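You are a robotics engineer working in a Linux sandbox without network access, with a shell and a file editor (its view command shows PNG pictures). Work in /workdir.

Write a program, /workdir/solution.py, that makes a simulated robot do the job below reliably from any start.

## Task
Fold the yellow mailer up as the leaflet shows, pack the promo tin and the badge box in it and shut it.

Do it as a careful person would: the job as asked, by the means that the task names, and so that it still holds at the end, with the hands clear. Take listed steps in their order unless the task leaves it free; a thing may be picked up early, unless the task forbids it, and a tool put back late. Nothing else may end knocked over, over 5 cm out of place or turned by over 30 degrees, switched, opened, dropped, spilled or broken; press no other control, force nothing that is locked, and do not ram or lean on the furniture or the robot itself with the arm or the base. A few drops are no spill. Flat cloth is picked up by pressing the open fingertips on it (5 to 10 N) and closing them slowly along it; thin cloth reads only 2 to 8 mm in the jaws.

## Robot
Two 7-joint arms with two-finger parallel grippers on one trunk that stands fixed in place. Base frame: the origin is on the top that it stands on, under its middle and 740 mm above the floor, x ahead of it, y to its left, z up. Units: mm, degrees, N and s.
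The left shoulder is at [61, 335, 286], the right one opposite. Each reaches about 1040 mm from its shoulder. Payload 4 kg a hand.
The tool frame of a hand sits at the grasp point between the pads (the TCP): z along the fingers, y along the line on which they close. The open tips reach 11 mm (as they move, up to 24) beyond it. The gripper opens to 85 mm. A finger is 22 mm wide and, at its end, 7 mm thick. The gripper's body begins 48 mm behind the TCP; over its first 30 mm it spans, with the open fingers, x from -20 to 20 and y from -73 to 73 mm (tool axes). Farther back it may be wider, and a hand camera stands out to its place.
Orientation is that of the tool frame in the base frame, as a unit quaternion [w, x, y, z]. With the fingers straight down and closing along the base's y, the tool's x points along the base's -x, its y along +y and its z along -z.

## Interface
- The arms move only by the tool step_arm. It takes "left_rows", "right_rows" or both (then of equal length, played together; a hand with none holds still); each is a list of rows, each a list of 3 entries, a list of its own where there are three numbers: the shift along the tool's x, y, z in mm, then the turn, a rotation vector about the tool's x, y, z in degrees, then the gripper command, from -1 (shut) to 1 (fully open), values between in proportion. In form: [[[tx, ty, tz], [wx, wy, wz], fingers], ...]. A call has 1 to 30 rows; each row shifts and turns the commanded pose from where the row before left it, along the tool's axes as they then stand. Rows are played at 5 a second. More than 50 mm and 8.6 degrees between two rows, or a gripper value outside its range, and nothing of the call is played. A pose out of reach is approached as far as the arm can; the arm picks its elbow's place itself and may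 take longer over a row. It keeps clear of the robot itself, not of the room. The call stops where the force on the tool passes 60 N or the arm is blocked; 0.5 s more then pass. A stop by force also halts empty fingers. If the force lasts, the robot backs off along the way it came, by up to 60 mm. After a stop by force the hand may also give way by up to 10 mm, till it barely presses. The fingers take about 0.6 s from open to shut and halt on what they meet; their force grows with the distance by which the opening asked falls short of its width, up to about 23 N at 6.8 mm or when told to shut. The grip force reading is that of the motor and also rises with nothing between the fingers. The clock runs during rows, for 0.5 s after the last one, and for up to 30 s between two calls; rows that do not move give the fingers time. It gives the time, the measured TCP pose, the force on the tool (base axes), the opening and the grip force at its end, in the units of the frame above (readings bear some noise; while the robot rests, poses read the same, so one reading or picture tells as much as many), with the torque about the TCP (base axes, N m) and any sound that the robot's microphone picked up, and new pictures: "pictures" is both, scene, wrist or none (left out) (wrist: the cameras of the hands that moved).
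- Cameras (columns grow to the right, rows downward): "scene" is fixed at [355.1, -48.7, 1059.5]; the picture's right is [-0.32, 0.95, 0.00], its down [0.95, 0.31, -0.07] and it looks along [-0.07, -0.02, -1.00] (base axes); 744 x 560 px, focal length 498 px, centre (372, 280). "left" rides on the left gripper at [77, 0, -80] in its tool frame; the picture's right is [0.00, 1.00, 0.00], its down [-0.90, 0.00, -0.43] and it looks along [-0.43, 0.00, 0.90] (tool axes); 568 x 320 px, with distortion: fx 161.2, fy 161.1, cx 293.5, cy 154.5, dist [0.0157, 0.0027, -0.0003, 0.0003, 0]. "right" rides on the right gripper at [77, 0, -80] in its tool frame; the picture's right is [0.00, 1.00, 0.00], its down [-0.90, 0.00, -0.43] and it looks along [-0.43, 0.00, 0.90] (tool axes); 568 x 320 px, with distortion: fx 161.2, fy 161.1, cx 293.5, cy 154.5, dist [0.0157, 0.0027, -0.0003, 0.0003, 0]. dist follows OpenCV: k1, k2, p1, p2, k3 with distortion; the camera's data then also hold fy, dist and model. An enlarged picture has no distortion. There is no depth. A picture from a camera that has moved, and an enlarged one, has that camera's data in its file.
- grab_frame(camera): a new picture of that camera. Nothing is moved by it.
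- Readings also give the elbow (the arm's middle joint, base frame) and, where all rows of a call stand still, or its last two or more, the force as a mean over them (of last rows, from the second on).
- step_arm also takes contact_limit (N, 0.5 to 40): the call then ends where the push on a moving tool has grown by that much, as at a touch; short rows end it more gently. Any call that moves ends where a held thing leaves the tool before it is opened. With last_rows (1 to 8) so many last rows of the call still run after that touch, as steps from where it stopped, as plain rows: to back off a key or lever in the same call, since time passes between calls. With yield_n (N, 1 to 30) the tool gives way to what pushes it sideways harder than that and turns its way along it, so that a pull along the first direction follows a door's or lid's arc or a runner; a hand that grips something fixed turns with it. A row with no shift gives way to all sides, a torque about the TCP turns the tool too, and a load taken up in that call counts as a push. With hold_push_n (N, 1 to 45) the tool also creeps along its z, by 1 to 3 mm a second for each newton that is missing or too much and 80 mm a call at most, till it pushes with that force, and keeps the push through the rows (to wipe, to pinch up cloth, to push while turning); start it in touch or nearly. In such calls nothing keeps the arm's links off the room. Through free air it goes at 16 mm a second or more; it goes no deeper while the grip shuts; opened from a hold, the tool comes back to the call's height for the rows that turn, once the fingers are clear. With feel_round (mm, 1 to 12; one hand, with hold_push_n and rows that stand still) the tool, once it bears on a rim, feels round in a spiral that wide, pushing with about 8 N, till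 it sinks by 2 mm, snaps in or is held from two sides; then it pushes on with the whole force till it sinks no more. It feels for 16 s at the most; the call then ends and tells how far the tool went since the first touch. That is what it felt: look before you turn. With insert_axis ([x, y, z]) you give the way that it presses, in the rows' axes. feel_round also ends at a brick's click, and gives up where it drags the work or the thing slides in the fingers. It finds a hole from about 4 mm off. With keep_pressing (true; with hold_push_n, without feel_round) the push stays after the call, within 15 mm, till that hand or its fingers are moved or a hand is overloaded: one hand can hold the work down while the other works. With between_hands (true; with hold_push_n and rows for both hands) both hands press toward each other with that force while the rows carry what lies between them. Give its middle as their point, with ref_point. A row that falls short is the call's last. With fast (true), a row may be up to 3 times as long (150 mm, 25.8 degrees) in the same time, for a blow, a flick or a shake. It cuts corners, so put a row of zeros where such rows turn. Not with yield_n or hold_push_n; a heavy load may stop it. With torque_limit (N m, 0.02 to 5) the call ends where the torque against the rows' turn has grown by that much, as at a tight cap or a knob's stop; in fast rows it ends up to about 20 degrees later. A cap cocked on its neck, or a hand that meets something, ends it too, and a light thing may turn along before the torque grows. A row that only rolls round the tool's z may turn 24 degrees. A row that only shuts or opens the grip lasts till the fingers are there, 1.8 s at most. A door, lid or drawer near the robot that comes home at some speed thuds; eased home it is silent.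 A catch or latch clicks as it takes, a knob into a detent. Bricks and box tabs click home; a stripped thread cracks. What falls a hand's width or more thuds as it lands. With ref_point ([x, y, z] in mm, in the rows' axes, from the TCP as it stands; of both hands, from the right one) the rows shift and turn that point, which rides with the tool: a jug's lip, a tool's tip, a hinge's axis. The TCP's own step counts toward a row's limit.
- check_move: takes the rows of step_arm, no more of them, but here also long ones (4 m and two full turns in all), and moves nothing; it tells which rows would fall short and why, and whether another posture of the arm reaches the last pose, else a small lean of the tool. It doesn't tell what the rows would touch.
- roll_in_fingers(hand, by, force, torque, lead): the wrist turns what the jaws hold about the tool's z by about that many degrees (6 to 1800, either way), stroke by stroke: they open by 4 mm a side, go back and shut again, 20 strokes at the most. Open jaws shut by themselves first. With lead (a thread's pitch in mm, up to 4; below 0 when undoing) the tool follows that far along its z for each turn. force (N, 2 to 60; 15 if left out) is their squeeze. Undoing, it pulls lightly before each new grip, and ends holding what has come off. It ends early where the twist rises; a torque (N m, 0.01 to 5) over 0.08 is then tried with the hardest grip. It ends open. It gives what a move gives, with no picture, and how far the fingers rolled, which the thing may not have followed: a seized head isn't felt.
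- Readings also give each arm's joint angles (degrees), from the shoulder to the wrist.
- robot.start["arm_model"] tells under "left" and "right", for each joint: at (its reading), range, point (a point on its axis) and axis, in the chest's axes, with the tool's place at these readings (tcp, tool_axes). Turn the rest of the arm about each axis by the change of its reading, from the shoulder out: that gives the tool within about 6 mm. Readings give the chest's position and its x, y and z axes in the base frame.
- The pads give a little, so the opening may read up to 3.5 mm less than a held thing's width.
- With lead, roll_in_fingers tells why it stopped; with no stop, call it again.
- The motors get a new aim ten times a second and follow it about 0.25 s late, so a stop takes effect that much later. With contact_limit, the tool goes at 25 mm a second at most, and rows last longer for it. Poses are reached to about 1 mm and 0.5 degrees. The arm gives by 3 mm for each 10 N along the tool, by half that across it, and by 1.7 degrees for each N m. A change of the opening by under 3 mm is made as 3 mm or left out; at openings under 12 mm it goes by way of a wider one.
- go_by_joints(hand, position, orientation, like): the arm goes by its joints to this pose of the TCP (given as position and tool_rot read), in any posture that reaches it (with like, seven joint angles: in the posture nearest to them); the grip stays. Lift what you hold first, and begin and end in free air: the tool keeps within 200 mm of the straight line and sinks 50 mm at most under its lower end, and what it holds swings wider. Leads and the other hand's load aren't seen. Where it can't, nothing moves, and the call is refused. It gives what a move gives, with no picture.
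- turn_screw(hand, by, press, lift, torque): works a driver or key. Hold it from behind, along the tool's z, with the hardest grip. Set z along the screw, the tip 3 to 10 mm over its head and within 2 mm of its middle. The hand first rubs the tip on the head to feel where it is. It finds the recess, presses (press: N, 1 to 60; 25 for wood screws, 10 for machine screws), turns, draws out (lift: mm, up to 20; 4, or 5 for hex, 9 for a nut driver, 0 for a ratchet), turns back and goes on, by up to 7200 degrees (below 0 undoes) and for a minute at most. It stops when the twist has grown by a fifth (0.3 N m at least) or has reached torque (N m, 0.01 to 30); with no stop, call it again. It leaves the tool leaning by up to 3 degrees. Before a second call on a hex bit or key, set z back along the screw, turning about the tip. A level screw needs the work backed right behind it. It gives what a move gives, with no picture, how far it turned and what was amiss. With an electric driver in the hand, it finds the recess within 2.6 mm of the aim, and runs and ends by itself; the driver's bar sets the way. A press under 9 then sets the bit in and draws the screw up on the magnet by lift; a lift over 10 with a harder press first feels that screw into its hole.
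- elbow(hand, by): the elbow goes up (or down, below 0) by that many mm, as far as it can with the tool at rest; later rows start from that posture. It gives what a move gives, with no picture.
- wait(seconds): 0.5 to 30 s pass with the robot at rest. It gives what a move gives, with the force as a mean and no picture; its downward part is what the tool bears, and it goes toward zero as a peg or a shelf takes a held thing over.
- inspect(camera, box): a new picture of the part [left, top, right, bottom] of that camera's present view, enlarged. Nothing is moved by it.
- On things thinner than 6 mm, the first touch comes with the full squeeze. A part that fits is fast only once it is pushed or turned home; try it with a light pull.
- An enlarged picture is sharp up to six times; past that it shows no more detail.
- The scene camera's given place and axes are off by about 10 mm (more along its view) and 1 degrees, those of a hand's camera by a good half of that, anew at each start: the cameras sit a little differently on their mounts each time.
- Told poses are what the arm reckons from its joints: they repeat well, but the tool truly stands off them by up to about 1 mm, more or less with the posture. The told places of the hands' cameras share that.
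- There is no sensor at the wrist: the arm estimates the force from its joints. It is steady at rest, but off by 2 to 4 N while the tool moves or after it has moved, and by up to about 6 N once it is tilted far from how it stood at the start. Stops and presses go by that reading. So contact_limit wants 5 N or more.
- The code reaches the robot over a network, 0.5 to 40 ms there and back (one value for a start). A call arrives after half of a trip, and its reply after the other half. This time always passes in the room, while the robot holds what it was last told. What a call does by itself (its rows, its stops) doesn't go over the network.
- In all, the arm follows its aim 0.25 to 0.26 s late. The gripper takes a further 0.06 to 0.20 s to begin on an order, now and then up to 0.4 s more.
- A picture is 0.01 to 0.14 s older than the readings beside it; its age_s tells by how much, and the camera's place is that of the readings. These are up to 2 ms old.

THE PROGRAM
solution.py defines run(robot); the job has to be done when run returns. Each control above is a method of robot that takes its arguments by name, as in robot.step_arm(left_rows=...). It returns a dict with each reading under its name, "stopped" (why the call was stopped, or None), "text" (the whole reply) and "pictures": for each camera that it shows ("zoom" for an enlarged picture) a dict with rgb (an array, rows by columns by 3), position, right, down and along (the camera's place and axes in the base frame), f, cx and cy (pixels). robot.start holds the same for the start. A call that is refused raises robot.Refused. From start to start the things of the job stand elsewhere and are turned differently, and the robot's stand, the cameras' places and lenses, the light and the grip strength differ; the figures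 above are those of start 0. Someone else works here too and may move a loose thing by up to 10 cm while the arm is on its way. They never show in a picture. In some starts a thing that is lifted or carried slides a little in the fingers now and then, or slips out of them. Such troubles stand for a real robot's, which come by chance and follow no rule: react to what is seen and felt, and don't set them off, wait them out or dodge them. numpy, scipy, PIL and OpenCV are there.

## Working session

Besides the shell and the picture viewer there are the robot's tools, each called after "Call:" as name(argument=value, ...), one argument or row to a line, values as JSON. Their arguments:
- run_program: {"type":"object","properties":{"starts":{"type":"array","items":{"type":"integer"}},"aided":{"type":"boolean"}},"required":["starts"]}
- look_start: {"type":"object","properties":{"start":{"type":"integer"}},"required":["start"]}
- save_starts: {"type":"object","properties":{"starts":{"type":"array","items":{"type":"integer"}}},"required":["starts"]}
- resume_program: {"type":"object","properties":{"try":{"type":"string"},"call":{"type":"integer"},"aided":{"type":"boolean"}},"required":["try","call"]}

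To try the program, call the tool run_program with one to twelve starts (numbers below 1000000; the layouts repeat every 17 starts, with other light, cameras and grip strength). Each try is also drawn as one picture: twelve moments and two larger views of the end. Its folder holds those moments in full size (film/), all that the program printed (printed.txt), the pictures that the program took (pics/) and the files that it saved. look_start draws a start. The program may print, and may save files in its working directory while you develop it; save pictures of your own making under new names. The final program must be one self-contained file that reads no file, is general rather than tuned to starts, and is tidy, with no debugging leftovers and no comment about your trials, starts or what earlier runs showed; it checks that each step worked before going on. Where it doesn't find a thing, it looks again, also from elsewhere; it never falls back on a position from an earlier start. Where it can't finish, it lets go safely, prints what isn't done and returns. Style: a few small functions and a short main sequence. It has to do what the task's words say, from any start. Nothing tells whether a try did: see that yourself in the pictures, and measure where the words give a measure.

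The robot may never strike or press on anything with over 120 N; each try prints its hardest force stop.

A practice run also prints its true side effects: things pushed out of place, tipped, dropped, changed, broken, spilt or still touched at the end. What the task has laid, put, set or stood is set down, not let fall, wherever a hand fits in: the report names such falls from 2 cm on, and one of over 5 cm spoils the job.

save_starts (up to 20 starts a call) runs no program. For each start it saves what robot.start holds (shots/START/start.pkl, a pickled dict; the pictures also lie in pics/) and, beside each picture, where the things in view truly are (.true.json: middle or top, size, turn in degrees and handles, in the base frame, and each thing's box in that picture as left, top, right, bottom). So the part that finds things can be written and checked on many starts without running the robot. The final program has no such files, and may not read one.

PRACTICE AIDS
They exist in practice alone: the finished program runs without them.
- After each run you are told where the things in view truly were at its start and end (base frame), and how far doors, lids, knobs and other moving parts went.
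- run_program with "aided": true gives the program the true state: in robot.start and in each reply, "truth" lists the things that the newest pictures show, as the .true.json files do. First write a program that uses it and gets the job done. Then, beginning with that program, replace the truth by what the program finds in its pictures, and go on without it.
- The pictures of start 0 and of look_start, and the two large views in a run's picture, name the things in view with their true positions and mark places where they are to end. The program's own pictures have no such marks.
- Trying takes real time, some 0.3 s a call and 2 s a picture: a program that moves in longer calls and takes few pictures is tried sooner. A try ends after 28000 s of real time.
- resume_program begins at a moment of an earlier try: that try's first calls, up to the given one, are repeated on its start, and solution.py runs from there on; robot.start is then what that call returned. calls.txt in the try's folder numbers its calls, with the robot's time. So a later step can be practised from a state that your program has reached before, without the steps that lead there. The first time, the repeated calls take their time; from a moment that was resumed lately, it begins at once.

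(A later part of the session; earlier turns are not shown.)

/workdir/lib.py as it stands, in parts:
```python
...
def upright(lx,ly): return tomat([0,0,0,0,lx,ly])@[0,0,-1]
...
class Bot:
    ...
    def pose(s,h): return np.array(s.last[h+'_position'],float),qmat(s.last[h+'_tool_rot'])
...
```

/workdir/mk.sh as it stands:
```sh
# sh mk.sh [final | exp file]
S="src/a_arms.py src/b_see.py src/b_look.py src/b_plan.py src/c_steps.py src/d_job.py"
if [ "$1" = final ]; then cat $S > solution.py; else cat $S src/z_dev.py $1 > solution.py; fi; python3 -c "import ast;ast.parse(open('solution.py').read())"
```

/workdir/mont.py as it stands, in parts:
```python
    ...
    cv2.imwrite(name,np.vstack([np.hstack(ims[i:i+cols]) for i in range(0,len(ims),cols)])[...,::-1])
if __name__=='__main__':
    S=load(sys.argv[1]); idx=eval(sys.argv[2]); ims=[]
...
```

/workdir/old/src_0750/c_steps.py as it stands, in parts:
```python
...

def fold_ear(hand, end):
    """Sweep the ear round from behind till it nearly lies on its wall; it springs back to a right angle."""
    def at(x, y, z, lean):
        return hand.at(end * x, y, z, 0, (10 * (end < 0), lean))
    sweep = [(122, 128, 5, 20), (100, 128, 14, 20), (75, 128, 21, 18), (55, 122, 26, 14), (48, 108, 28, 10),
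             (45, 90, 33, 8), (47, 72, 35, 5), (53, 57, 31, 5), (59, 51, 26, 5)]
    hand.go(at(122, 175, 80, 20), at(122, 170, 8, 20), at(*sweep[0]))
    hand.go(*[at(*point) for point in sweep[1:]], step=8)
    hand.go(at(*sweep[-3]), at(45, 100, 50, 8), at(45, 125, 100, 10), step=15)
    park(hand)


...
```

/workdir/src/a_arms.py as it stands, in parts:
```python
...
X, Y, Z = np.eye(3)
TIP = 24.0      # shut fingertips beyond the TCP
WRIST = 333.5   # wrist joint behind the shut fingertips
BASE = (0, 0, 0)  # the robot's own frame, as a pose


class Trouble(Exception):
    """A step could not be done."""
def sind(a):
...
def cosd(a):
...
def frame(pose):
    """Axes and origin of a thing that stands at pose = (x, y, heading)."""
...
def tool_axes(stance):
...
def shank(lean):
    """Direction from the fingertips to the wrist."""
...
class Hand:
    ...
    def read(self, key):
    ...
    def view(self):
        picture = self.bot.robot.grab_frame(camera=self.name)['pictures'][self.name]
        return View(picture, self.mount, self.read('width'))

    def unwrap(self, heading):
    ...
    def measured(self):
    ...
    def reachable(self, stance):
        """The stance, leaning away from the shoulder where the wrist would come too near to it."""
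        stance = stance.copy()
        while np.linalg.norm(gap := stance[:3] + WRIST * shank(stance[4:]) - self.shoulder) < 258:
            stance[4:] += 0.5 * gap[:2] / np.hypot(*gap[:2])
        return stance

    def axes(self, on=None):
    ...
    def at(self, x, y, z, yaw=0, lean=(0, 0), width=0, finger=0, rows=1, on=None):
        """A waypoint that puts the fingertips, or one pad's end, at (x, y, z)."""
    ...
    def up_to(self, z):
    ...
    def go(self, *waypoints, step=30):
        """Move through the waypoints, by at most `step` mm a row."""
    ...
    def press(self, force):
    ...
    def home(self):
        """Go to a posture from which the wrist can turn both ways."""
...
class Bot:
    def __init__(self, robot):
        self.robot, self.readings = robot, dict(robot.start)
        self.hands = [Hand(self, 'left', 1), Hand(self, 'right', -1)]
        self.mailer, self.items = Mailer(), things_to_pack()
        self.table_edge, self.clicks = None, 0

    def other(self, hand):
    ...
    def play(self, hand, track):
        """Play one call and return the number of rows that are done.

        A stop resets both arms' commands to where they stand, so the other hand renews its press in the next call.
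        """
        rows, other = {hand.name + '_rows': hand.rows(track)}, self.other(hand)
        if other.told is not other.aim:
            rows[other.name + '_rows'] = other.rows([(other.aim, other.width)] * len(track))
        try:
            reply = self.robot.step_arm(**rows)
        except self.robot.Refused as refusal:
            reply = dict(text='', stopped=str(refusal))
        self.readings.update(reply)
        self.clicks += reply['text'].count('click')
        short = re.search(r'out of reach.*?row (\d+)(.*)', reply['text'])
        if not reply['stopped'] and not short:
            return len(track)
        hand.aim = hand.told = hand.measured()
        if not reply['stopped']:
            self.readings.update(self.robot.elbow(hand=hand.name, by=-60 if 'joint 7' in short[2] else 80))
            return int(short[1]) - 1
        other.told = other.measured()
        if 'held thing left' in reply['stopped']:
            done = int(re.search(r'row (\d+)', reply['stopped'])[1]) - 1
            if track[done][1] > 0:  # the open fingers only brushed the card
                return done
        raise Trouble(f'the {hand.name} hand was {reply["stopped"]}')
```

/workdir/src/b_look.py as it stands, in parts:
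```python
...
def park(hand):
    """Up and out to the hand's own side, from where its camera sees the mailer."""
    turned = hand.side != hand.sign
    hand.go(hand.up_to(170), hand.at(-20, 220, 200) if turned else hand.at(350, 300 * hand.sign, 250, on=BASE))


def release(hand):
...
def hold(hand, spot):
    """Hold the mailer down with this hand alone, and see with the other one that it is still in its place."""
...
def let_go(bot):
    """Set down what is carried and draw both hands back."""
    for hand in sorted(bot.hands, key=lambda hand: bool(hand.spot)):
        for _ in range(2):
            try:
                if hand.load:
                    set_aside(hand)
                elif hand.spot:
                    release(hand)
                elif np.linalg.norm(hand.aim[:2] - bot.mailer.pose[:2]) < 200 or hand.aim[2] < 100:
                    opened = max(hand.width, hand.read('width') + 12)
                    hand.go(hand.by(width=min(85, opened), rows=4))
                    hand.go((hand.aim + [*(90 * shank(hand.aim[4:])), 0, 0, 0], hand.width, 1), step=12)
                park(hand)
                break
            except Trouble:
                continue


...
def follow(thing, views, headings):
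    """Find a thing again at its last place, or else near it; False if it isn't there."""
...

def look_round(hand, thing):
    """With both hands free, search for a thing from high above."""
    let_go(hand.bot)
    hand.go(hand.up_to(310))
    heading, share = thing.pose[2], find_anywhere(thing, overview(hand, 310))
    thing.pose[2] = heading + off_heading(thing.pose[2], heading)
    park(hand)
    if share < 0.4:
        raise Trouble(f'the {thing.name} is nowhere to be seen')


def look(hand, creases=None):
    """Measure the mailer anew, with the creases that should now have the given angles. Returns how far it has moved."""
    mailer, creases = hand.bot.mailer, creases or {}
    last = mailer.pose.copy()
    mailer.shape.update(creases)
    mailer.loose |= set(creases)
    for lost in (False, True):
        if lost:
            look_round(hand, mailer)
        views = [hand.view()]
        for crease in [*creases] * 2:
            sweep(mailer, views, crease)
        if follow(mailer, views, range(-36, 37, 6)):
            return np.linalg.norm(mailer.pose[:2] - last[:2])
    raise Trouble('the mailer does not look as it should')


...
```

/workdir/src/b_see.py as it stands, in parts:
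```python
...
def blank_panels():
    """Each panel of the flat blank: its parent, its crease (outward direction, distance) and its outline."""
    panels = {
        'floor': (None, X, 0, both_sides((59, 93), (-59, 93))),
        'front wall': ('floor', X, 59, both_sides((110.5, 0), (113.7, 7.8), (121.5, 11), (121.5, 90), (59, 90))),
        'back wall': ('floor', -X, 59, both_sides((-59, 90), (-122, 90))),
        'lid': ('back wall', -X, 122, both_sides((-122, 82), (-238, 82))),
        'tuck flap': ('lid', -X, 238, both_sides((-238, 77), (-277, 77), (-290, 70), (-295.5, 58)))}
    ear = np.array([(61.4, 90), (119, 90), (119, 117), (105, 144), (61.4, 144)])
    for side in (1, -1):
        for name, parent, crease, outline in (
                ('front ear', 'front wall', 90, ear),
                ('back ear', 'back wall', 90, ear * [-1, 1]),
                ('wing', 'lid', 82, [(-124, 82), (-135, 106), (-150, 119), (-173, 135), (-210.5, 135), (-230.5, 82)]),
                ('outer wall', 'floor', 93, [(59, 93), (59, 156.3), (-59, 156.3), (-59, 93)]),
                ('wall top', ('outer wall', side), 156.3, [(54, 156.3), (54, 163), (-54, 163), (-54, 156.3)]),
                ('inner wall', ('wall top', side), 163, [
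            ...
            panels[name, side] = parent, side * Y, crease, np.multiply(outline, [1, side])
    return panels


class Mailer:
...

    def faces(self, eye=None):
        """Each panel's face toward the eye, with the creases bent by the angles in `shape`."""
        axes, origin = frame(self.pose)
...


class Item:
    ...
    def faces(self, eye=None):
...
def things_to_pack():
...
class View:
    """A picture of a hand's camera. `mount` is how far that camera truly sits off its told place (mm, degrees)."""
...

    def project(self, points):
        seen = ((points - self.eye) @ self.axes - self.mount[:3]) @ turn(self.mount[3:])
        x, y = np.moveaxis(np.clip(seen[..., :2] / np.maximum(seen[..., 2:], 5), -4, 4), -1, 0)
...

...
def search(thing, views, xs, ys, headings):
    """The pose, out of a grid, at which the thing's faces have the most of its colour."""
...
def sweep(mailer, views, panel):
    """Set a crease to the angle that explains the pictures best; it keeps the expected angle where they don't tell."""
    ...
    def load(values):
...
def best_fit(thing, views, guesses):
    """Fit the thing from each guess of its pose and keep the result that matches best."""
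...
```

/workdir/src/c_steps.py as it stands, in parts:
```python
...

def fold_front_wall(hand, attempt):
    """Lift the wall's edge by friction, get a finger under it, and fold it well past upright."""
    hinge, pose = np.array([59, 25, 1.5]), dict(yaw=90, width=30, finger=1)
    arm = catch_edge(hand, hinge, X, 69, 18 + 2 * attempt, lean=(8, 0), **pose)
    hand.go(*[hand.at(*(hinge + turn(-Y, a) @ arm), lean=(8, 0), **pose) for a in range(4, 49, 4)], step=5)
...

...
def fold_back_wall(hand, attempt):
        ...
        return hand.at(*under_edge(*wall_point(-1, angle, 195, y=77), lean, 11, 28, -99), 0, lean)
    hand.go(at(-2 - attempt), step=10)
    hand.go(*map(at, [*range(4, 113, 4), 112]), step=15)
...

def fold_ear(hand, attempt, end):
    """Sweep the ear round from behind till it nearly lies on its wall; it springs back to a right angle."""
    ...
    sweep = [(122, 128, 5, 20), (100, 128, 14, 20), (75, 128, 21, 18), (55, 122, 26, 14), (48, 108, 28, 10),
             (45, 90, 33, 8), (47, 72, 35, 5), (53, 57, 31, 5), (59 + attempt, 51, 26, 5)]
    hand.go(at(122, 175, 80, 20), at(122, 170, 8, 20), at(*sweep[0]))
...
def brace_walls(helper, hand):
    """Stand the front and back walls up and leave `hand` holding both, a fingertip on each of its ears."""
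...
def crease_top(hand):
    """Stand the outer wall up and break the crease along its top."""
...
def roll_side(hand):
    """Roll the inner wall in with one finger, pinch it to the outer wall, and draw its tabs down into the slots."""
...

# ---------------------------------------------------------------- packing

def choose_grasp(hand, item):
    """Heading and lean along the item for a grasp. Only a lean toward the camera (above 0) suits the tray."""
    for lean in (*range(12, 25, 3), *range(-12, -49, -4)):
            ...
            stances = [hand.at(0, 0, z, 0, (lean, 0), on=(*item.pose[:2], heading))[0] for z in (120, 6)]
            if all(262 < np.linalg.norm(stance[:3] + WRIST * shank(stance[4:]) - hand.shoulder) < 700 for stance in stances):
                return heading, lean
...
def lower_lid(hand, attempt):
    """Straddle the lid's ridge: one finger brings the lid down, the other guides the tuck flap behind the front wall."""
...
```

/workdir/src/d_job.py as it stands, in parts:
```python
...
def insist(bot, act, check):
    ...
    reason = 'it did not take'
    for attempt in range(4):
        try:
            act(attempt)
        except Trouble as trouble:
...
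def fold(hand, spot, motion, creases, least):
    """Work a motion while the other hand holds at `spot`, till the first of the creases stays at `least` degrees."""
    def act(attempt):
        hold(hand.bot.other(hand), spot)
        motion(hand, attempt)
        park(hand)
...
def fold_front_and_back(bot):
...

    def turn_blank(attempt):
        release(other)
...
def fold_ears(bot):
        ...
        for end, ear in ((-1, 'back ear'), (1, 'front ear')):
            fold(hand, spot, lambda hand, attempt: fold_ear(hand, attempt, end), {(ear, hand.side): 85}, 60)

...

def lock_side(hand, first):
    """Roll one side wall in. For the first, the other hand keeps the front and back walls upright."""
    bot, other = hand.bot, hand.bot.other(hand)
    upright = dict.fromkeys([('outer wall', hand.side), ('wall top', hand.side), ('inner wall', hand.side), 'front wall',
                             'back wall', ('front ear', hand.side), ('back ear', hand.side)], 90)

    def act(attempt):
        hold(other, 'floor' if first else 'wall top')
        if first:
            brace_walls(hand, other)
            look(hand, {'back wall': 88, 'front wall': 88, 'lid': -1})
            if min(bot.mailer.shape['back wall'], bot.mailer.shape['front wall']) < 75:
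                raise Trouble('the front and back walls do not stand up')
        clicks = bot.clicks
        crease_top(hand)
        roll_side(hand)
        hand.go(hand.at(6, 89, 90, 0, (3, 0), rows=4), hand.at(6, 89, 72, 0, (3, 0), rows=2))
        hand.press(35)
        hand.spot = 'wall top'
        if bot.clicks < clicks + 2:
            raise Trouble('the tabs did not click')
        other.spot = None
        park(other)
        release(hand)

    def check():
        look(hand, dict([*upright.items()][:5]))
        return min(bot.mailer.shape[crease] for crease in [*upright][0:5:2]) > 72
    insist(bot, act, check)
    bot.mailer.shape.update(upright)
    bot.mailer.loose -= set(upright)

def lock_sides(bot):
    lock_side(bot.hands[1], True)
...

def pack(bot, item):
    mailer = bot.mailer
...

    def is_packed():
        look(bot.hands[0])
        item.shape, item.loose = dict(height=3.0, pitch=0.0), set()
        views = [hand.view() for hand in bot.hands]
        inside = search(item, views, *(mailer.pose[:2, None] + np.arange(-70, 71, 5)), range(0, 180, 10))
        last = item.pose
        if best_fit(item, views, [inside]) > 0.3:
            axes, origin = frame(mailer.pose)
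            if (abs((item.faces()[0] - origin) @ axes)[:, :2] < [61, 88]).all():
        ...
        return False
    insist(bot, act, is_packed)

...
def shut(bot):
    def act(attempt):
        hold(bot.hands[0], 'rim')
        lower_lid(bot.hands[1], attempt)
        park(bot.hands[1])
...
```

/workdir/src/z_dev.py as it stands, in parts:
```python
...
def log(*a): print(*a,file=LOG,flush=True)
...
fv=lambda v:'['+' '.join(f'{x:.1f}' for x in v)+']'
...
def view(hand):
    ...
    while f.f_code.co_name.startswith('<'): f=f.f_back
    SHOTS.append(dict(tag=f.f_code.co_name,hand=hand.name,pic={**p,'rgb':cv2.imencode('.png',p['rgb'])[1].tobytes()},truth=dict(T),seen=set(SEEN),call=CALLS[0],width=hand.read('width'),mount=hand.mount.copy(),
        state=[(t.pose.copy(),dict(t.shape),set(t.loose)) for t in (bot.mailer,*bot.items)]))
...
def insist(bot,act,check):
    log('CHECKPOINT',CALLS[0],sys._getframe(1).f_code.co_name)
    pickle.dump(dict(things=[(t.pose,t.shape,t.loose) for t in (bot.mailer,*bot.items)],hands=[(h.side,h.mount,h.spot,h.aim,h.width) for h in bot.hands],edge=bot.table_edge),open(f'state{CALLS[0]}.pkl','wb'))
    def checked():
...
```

```bash
cd /workdir && python3 -c "
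import pickle,numpy as np
np.set_printoptions(precision=2,suppress=True)
s=pickle.load(open('shots/0/start.pkl','rb'))
for k in ('left','right'):
    m=s['arm_model'][k]
    for i in range(7): print(k,i+1,m['at'][i],m['range'][i],np.array(m['point'][i]),np.array(m['axis'][i]))
"; ls shots; sed -n 95,104p runs/053_start23/calls.txt | cut -c1-250; sed -n 170,180p runs/053_start25/log.txt | cut -c1-200; sed -n 160,200p runs/053_start25/log.txt | cut -c1-200
```

```text
left 1 6.52 [-175.0, 175.0] [  60.   330.  -128.3] [ 0.  0. -1.]
left 2 19.95 [-126.0, 126.0] [ 60.6 335.3   0. ] [0.11 0.99 0.  ]
left 3 -29.91 [-175.0, 175.0] [132.6 333.5 197.8] [ 0.34 -0.04  0.94]
left 4 85.61 [2.0, 145.0] [200.3 320.2 396.6] [ 0.56  0.81 -0.17]
left 5 10.1 [-175.0, 175.0] [358.6 192.3 351.3] [ 0.78 -0.59 -0.22]
left 6 77.05 [-117.0, 117.0] [440.8 129.8 327.7] [0.6 0.8 0. ]
left 7 142.86 [-175.0, 175.0] [441.  129.6 160.2] [ 0. -0. -1.]
right 1 23.94 [-175.0, 175.0] [  60.  -330.  -128.3] [0. 0. 1.]
right 2 32.53 [-126.0, 126.0] [  62.2 -334.9    0. ] [-0.41  0.91  0.  ]
right 3 52.08 [-175.0, 175.0] [ 168.2 -294.8  177.4] [-0.49 -0.22 -0.84]
right 4 83.16 [2.0, 145.0] [ 273.9 -243.6  352.1] [ 0.36  0.83 -0.42]
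right 5 -25.9 [-175.0, 175.0] [ 452.6 -338.6  301.9] [-0.85  0.48  0.23]
right 6 76.74 [-117.0, 117.0] [ 542.3 -389.4  277.8] [0.49 0.87 0.  ]
right 7 -150.47 [-175.0, 175.0] [ 542.8 -389.2  110.3] [-0. -0.  1.]
0
1
10
11
12
13
14
15
16
2
3
4
5
6
7
8
9
95 241.8 s elbow
96 242.5 s step_arm
97 243.3 s elbow
98 244.0 s step_arm
99 244.9 s elbow
100 245.6 s step_arm
101 246.5 s elbow
102 247.2 s step_arm
103 248.2 s elbow
104 249.9 s step_arm
#219 park+3 L[-18.5 219.3 200.1] F[0.4 -0.6 0.5]    
== #220 shot25 mailer q0.86 err[0.4 -1.2 0.5] lbe86 lfe87 liw90 low90 lwt90 bw87 fw90 lid4
CHECKPOINT 220 pack
#221 pick+6 L[284.1 188.3 104.8] F[-0.2 -1.0 2.4] w79.9    
== #222 shot26 promo tin q1.00 err[1.5 -0.6 0.3]
   JUMP promo tin [41.0, 164.0, 10.0] 179.0 -> [86.0, 126.0, 10.0] 162.0
#223 pick+8 L[281.4 190.3 39.6] F[0.1 0.6 1.0] w79.9    
== #224 shot27 promo tin q0.19 err[-28.5 33.7 2.0]
== #224 shot27 promo tin q0.19 err[-28.5 33.7 2.0]
== #224 shot27 promo tin q0.91 err[-2.2 3.3 1.7]
   JUMP promo tin [87.0, 125.0, 10.0] 162.0 -> [101.0, 111.0, 10.0] 161.0
#207 roll_side+4 L[8.8 208.2 62.2] F[-0.4 -0.2 1.0] w70.1 (34)   
#209 roll_side+5 L[8.3 89.6 17.8] F[0.4 1.9 5.1] w12.7 (33)  liw=106 low=90 lwt=70 
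#210 roll_side+9 L[8.3 90.9 17.7] F[-1.0 4.7 9.3] w9.6 (34)  liw=110 
   !  heard: click, click
#211 roll_side+10 L[7.4 90.8 8.9] F[1.5 8.2 35.8] w9.6 (33)  liw=100 lwt=81 
#212 roll_side+11 L[8.6 73.9 91.9] F[-0.2 0.3 -1.4] w50.4 (35)   
#213 act+10 L[7.3 88.9 71.6] F[0.9 -0.4 1.5] (34)   
#216 act+11 L[6.2 87.3 65.2] F[3.5 2.5 34.2] (33) bear True liw=86 lwt=94 
#217 park+3 R[-17.5 219.7 199.1] F[-0.2 1.9 0.6] (35)   
#218 release+3 L[6.8 88.6 109.5] F[-1.0 1.2 0.8]    
#219 park+3 L[-18.5 219.3 200.1] F[0.4 -0.6 0.5]    
== #220 shot25 mailer q0.86 err[0.4 -1.2 0.5] lbe86 lfe87 liw90 low90 lwt90 bw87 fw90 lid4
CHECKPOINT 220 pack
#221 pick+6 L[284.1 188.3 104.8] F[-0.2 -1.0 2.4] w79.9    
== #222 shot26 promo tin q1.00 err[1.5 -0.6 0.3]
   JUMP promo tin [41.0, 164.0, 10.0] 179.0 -> [86.0, 126.0, 10.0] 162.0
#223 pick+8 L[281.4 190.3 39.6] F[0.1 0.6 1.0] w79.9    
== #224 shot27 promo tin q0.19 err[-28.5 33.7 2.0]
== #224 shot27 promo tin q0.19 err[-28.5 33.7 2.0]
== #224 shot27 promo tin q0.91 err[-2.2 3.3 1.7]
   JUMP promo tin [87.0, 125.0, 10.0] 162.0 -> [101.0, 111.0, 10.0] 161.0
#225 pick+6 L[241.1 152.9 103.9] F[0.6 -0.1 0.7] w79.9    
== #226 shot28 promo tin q0.25 err[-30.4 8.8 0.2]
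== #226 shot28 promo tin q0.25 err[-30.4 8.8 0.2]
== #226 shot28 promo tin q0.97 err[1.2 -1.5 0.4]
#227 pick+6 L[224.7 133.3 103.9] F[-1.2 0.8 2.1] w79.9    
== #228 shot29 promo tin q0.99 err[1.5 -1.3 0.6]
#229 pick+8 L[225.0 133.6 39.1] F[-1.2 1.2 0.3] w79.9    
== #230 shot30 promo tin q0.87 err[1.7 -1.0 1.1]
#231 pick+13 L[225.0 133.6 4.0] F[-0.1 0.6 1.4] w46.1    
#232 pick+17 L[224.4 133.7 34.0] F[-0.4 1.4 0.5] w46.1    
#233 carry+4 L[47.3 254.1 33.7] F[-0.7 -0.0 0.8] w46.1    
== #234 shot31 mailer q0.90 err[0.5 -1.3 -0.7] lid-2
== #235 shot32 promo tin q0.78 err[1.1 -5.8 -4.4] height27 pitch-11
#236 put_in+11 L[0.5 21.3 84.3] F[-0.0 0.7 0.6] w46.1    
#237 put_in+12 L[2.3 44.6 14.1] F[-0.0 0.7 1.7] w46.1    
#238 put_in+13 L[2.2 44.6 14.1] F[-0.5 0.6 1.1] w58.8    
#239 put_in+15 L[34.0 29.0 133.8] F[-1.5 -1.1 -0.9] w58.8    
#240 park+3 L[-18.5 218.3 201.0] F[-1.8 0.0 -0.3]    
== #241 shot33 mailer q0.89 err[-0.1 -1.2 0.2] lid-1
== #243 shot35 promo tin q0.39 err[0.4 -1.5 0.7]
```

View /workdir/runs/053_start23/film.png

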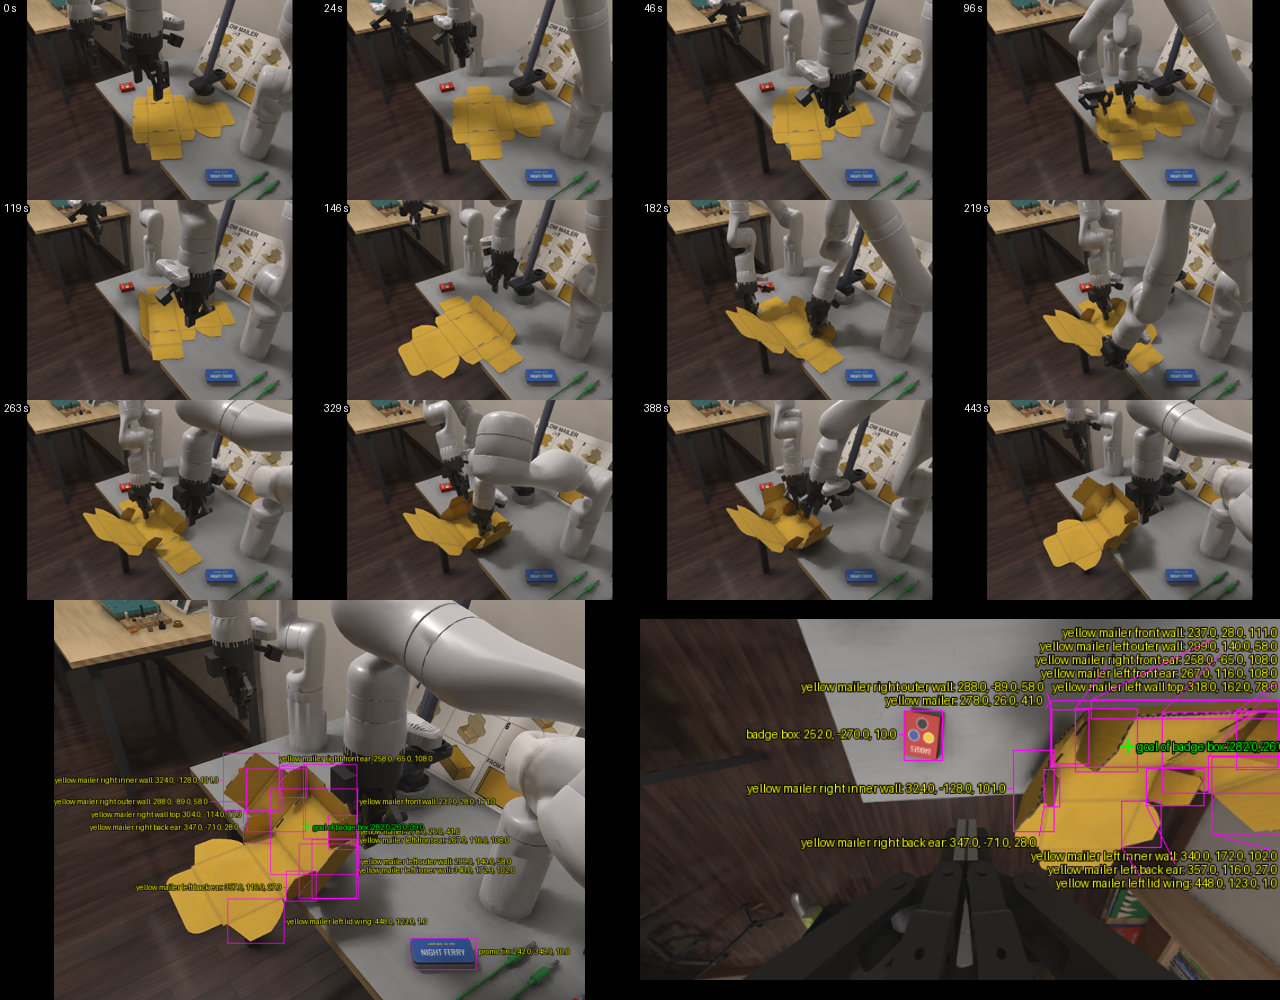

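```bash
cd /workdir && cat mont.py; cat > ov.py <<'EOF'
"""python3 ov.py RUN n n n ... : overlay the believed state on saved shots"""
import sys,pickle,cv2,numpy as np
src=''.join(open(f'/workdir/src/{f}.py').read() for f in ('a_arms','b_see','b_look','b_plan','c_steps','d_job'))
exec(src)
def shot(run,n):
    s=pickle.load(open(f'/workdir/runs/{run}/shot{n:03d}.pkl','rb')); s['pic']['rgb']=cv2.imdecode(np.frombuffer(s['pic']['rgb'],np.uint8),1); return s
def things(s):
    T=[Mailer(),*things_to_pack()]
    for t,(p,sh,lo) in zip(T,s['state']): t.pose,t.loose=p.copy(),set(lo); t.shape.update(sh)
    return T
def mkview(s):
    v=View(s['pic'],s['mount'].copy(),s['width'])
    if 'bulk' in s: v.hide(s['bulk'])
    return v
def draw(v,T,tag=''):
    im=np.ascontiguousarray(v.rgb.astype(np.uint8)); 
    cs,_=cv2.findContours(np.uint8(v.clear<.5),cv2.RETR_LIST,cv2.CHAIN_APPROX_NONE); cv2.drawContours(im,cs,-1,(255,0,255),1)
    for t in T:
        for f in t.faces(v.eye): cv2.polylines(im,[np.int32(8*v.project(f)-4)],True,(0,255,0) if t.name=='mailer' else (0,255,255),1,cv2.LINE_AA,shift=3)
    cv2.putText(im,tag,(4,14),0,.5,(255,255,255),1); return im
def save(ims,cols=2,name='/workdir/pics/s.png'):
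    while len(ims)%cols: ims.append(ims[0]*0)
    cv2.imwrite(name,np.vstack([np.hstack(ims[i:i+cols]) for i in range(0,len(ims),cols)])[...,::-1])
if __name__=='__main__':
    ims=[]
    for n in sys.argv[2:]:
        s=shot(sys.argv[1],int(n.rstrip('r'))); ims.append(draw(mkview(s),[] if n.endswith('r') else things(s),f"{n} {s['tag']} {s['hand']}"))
    save(ims)
EOF
python3 ov.py 053_start25 34r 35r 43 46 47 48
```

```text
import sys,pickle,cv2,numpy as np
def load(run):
    S=pickle.load(open(f'/workdir/runs/{run}/shots.pkl','rb'))
    for s in S: s['pic']['rgb']=cv2.imdecode(np.frombuffer(s['pic']['rgb'],np.uint8),1)
    return S
def montage(ims,cols,name='pics/s.png',scale=1):
    ims=[cv2.resize(i,None,fx=scale,fy=scale,interpolation=cv2.INTER_AREA) for i in ims]
    while len(ims)%cols: ims.append(ims[0]*0)
    cv2.imwrite(name,np.vstack([np.hstack(ims[i:i+cols]) for i in range(0,len(ims),cols)])[...,::-1])
if __name__=='__main__':
    S=load(sys.argv[1]); idx=eval(sys.argv[2]); ims=[]
    for i in idx:
        im=S[i]['pic']['rgb'].copy(); cv2.putText(im,f"{i} {S[i]['tag']} {S[i]['hand']}",(4,14),0,.5,(255,0,255),1); ims.append(im)
    montage(ims,int(sys.argv[3]),scale=float(sys.argv[4]) if len(sys.argv)>4 else 1)
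    print([(i,s['tag'],s['hand'][0]) for i,s in enumerate(S)]); print({k:v for k,v in S[0]['pic'].items() if k!='rgb'})
```

View /workdir/pics/s.png

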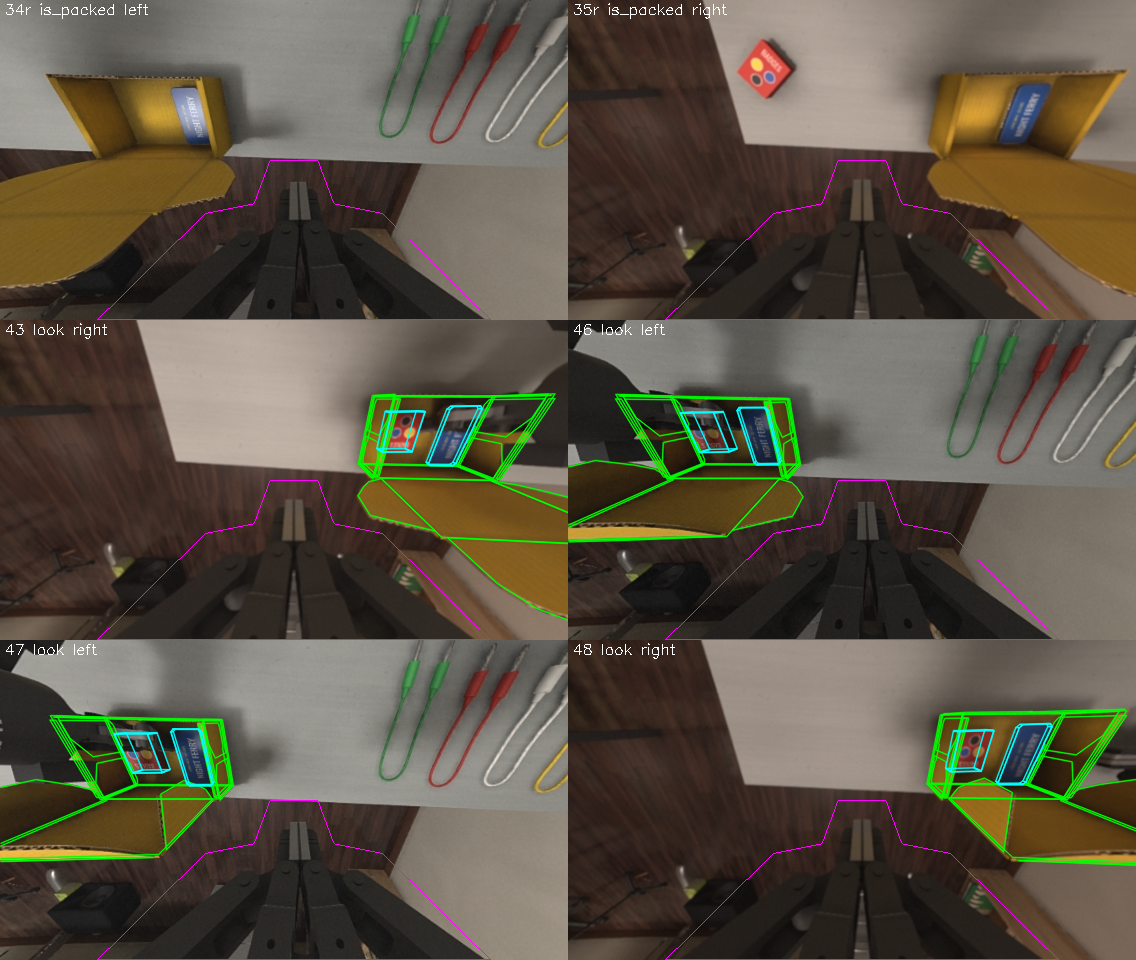

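```bash
cd /workdir && mkdir -p old/v053 && cp src/*.py old/v053/ && rm src/chain.py src/full.py && python3 - <<'EOF'
import re
def sub(path,old,new,count=1):
    s=open(path).read(); assert old in s,(path,old); s=s.replace(old,new) if count==0 else s.replace(old,new,count); open(path,'w').write(s)
A,S,L,C,J='src/a_arms.py','src/b_see.py','src/b_look.py','src/c_steps.py','src/d_job.py'
sub(A,'''        return View(picture, self.mount, self.read('width'))
''','''        view = View(picture, self.mount, self.read('width'))
        view.hide(self.bot.other(self).bulk())
        return view

    def bulk(self):
        """Rings of points round the gripper, from its fingertips to the wrist."""
        stance, gap = self.measured(), self.read('width') / 2
        sections = ((0, 0, 14, gap + 12), (50, 0, 24, gap + 36), (95, 25, 75, 75), (150, 25, 75, 65), (WRIST, 0, 55, 55))
        rings = [[(ahead + x * cosd(a), y * sind(a), -back) for a in range(0, 360, 30)] for back, ahead, x, y in sections]
        return stance[:3] + rings @ tool_axes(stance).T
''')
sub(A,'''        """The stance, leaning away from the shoulder where the wrist would come too near to it."""
        stance = stance.copy()
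        while np.linalg.norm(gap := stance[:3] + WRIST * shank(stance[4:]) - self.shoulder) < 258:
            stance[4:] += 0.5 * gap[:2] / np.hypot(*gap[:2])
        return stance
''','''        """The stance, leaning away from the shoulder where the arm would fold too far or throw its elbow back."""
        stance = stance.copy()
        while True:
            gap = self.wrist(stance)
            if np.linalg.norm(gap) > 258 and np.linalg.norm(gap - UPPER_ARM * Z) > 360:
                return stance
            stance[4:] += 0.5 * gap[:2] / np.hypot(*gap[:2])

    def wrist(self, stance):
        """The wrist's place, from the shoulder."""
        return stance[:3] + WRIST * shank(stance[4:]) - self.shoulder
''')
sub(A,'''TIP = 24.0      # shut fingertips beyond the TCP
WRIST = 333.5   # wrist joint behind the shut fingertips
BASE = (0, 0, 0)  # the robot's own frame, as a pose
''','''TIP = 24.0         # shut fingertips beyond the TCP
WRIST = 333.5      # wrist joint behind the shut fingertips
UPPER_ARM = 420.0
BASE = (0, 0, 0)   # the robot's own frame, as a pose
''')
sub(A,'''        self.table_edge, self.clicks = None, 0
''','''        self.table_end, self.first_sight = None, []
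        self.clicks = self.retries = 0
''')
sub(A,'''r'out of reach.*?row (\\d+)(.*)\'''','''r'out of reach.*?row (\\d+)\'''')
sub(A,'''by=-60 if 'joint 7' in short[2] else 80))''','''by=-60 if hand.read('elbow')[2] > 350 else 80))''')
sub(S,"'floor': (None, X, 0,","'floor': (None, X, -59,")
sub(S,'''    def project(self, points):
''','''    def hide(self, rings):
        """Leave out what lies behind a body that is given as a row of rings."""
        for pair in zip(rings, rings[1:]):
            cv2.fillConvexPoly(self.clear, cv2.convexHull(np.int32(self.project(np.vstack(pair)))), 0)

    def project(self, points):
''')
sub(S,'''    def faces(self, eye=None):
        """Each panel's face''','''    def fix(self, creases):
        """Note that the creases are locked at a right angle."""
        self.shape.update(dict.fromkeys(creases, 90.0))
        self.loose -= set(creases)

    def faces(self, eye=None):
        """Each panel's face''')
sub(L,'''    turned = hand.side != hand.sign
    hand.go(hand.up_to(170), hand.at(-20, 220, 200) if turned else hand.at(350, 300 * hand.sign, 250, on=BASE))
''','''    place = hand.at(-20, 220, 200) if hand.side != hand.sign else hand.at(400, 300 * hand.sign, 250, on=BASE)
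    hand.go(hand.up_to(170), place)
    swing, tilt = hand.read('joint angles')[:2]
    if abs(swing) > 110 or tilt < 0:  # the elbow has gone over the top
        hand.home()
        hand.go(place)
''')
sub(L,'''    mailer, creases = hand.bot.mailer, creases or {}
    last = mailer.pose.copy()
    mailer.shape.update(creases)
    mailer.loose |= set(creases)
    for lost in (False, True):
        if lost:
            look_round(hand, mailer)
        views = [hand.view()]
        for crease in [*creases] * 2:
            sweep(mailer, views, crease)
        if follow(mailer, views, range(-36, 37, 6)):
            return np.linalg.norm(mailer.pose[:2] - last[:2])
    raise Trouble('the mailer does not look as it should')
''','''    mailer, creases = hand.bot.mailer, creases or {}
    last, expected = mailer.pose.copy(), {**mailer.shape, **creases, 'floor': 0}
    mailer.loose |= set(creases)
    for lost in (False, True):
        if lost:
            mailer.shape = dict(expected)
            look_round(hand, mailer)
        views = [hand.view()]
        for tipped in (0, 43):  # the lid's weight can tip it back; holding it down sets that right
            if follow_folds(mailer, views, {**expected, 'floor': tipped}, creases):
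                return np.linalg.norm(mailer.pose[:2] - last[:2])
    raise Trouble('the mailer does not look as it should')
''')
sub(L,'''def look_round(hand, thing):''','''def follow_folds(mailer, views, expected, creases):
    """Find the mailer again, with the creases at any angle; False if it isn't there."""
    for _ in range(2):
        last, mailer.shape = mailer.pose, dict(expected)
        for crease in [*creases] * 2:
            sweep(mailer, views, crease)
        if not follow(mailer, views, range(-36, 37, 6)):
            return False
        if not creases or np.linalg.norm(mailer.pose - last) < 6:
            break
    return True


def look_round(hand, thing):''')
sub(L,"opened = max(hand.width, hand.read('width') + 12)","opened = max(hand.width, hand.read('width') + 25)")
s=open(C).read()
s=s.replace('(hand, attempt)','(hand)').replace('(hand, attempt, end)','(hand, end)').replace('2 * attempt','2 * hand.bot.retries').replace('at(-2 - attempt)','at(-2)').replace('59 + attempt','59')
s=s.replace("np.linalg.norm(stance[:3] + WRIST * shank(stance[4:]) - hand.shoulder)","np.linalg.norm(hand.wrist(stance))")
open(C,'w').write(s)
s=open(J).read()
s=s.replace("for attempt in range(4):\n        try:\n            act(attempt)","for bot.retries in range(4):\n        try:\n            act()").replace('def act(attempt)','def act()').replace('motion(hand, attempt)','motion(hand)').replace('turn_blank(attempt)','turn_blank()')
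s=s.replace("lambda hand, attempt: fold_ear(hand, attempt, end)","lambda hand: fold_ear(hand, end)").replace('lower_lid(bot.hands[1], attempt)','lower_lid(bot.hands[1])').replace('bot.table_edge','bot.table_end')
i,j=s.index('def lock_side(hand, first)'),s.index('def lock_sides')
s=s[:i]+'''def lock_side(hand, first):
    """Roll one side wall in. For the first, the other hand keeps the front and back walls upright."""
    bot, other = hand.bot, hand.bot.other(hand)
    outer, top, inner, *ears = [(panel, hand.side) for panel in
                                ('outer wall', 'wall top', 'inner wall', 'front ear', 'back ear')]
    walls = [outer, top, inner, 'front wall', 'back wall']

    def act():
        hold(other, 'floor' if first else 'wall top')
        if first:
            brace_walls(hand, other)
            look(hand, {'back wall': 88, 'front wall': 88, 'lid': -1})
            if min(bot.mailer.shape['back wall'], bot.mailer.shape['front wall']) < 75:
                raise Trouble('the front and back walls do not stand up')
        clicks = bot.clicks + 2
        crease_top(hand)
        roll_side(hand)
        seat_tabs(hand, clicks)
        other.spot = None
        park(other)
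        release(hand)

    def check():
        look(hand, dict.fromkeys(walls, 90))
        return min(bot.mailer.shape[outer], bot.mailer.shape[inner]) > 72
    insist(bot, act, check)
    bot.mailer.fix(walls + ears)


'''+s[j:]
i,j=s.index('    def is_packed():'),s.index('    insist(bot, act, is_packed)')
s=s[:i]+'''    def is_packed():
        hand = bot.hands[int(item.pose[1] < mailer.pose[1])]
        look(hand)
        hand.go(hand.at(20, 30, 130))
        views = [each.view() for each in bot.hands]
        park(hand)
        return lies_in_tray(copy.deepcopy(item), mailer, [*views, hand.view()])
'''+s[j:]
s=s.replace('''def pack(bot, item):''','''def lies_in_tray(item, mailer, views):
    axes, origin = frame(mailer.pose)
    item.shape, item.loose = dict(height=3.0, pitch=0.0), set()
    guess = search(item, views, *(mailer.pose[:2, None] + np.arange(-70, 71, 5)), range(0, 180, 10))
    return any(best_fit(item, [view], [guess]) > 0.45 and (abs((item.faces()[0] - origin) @ axes)[:, :2] < [61, 88]).all()
               for view in views)


def pack(bot, item):''')
open(J,'w').write(s)
sub(C,'''

# ---------------------------------------------------------------- packing
''','''

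def seat_tabs(hand, clicks):
    """Press on the wall's top, and over each tab as long as fewer than `clicks` have been heard."""
    for x in (6, 31, -31):
        hand.go(hand.up_to(85), hand.at(x, 89, 90, 0, (3, 0), rows=4), hand.at(x, 89, 72, 0, (3, 0), rows=2))
        hand.press(35)
        hand.spot = 'wall top'
        if hand.bot.clicks >= clicks:
            return


# ---------------------------------------------------------------- packing
''')
D='src/z_dev.py'
sub(D,'bot.table_edge','bot.table_end',0)
sub(D,"mount=hand.mount.copy(),","mount=hand.mount.copy(),bulk=bot.other(hand).bulk(),")
sub(D,'''f"J7={J[6]:.0f} e{fv(h.read('elbow'))}" if abs(J[6])>168 or abs(J[0])>150 or h.read('elbow')[2]<130 else \'\'''','''"J"+str(J.round().astype(int).tolist()) if abs(J[6])>165 or abs(J[0])>90 or J[1]<3 or abs(J[2])>150 or abs(J[4])>150 or abs(J[5])>113 or h.read('elbow')[2]<130 else \'\'''')
EOF
grep -n "attempt" src/*.py; sh mk.sh
cat > iss.sh <<'EOF'
# sh iss.sh NNN : issues in each try of a run
for d in runs/$1_*; do echo "### $d $(tail -1 $d/calls.txt) | $(cat $d/printed.txt | tail -1 | cut -c1-150)"; grep -E "LET GO|CHECK FAILED|  ! |TROUBLE|J\[|JUMP (promo|badge)" $d/log.txt | grep -v "heard: click, click *$" | cut -c1-${2:-190} | head -${3:-14}; python3 - $d <<'P'
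import sys,re
L=open(sys.argv[1]+'/log.txt').read().split('\n'); best={}
for l in L:
    m=re.match(r'== #(\d+) shot(\d+) (.*?) q([\d.]+) (?:err\[(.*?)\])?',l)
    if m:
        k=(int(m[2]),m[3]); q=float(m[4])
        if k not in best or q>best[k][0]: best[k]=(q,m[5])
print('  weak:',[(k[0],k[1][:5],q,e) for k,(q,e) in best.items() if q<.66 or e and (max(abs(float(v)) for v in e.split()[:2])>3.5)])
F=[(max(abs(float(v)) for v in m[1].split()),l.split()[1]) for l in L if (m:=re.search(r' F\[(.*?)\]',l))]
print('  maxF',sorted(F)[-2:])
P
done
EOF
```

```text
(no output)
```

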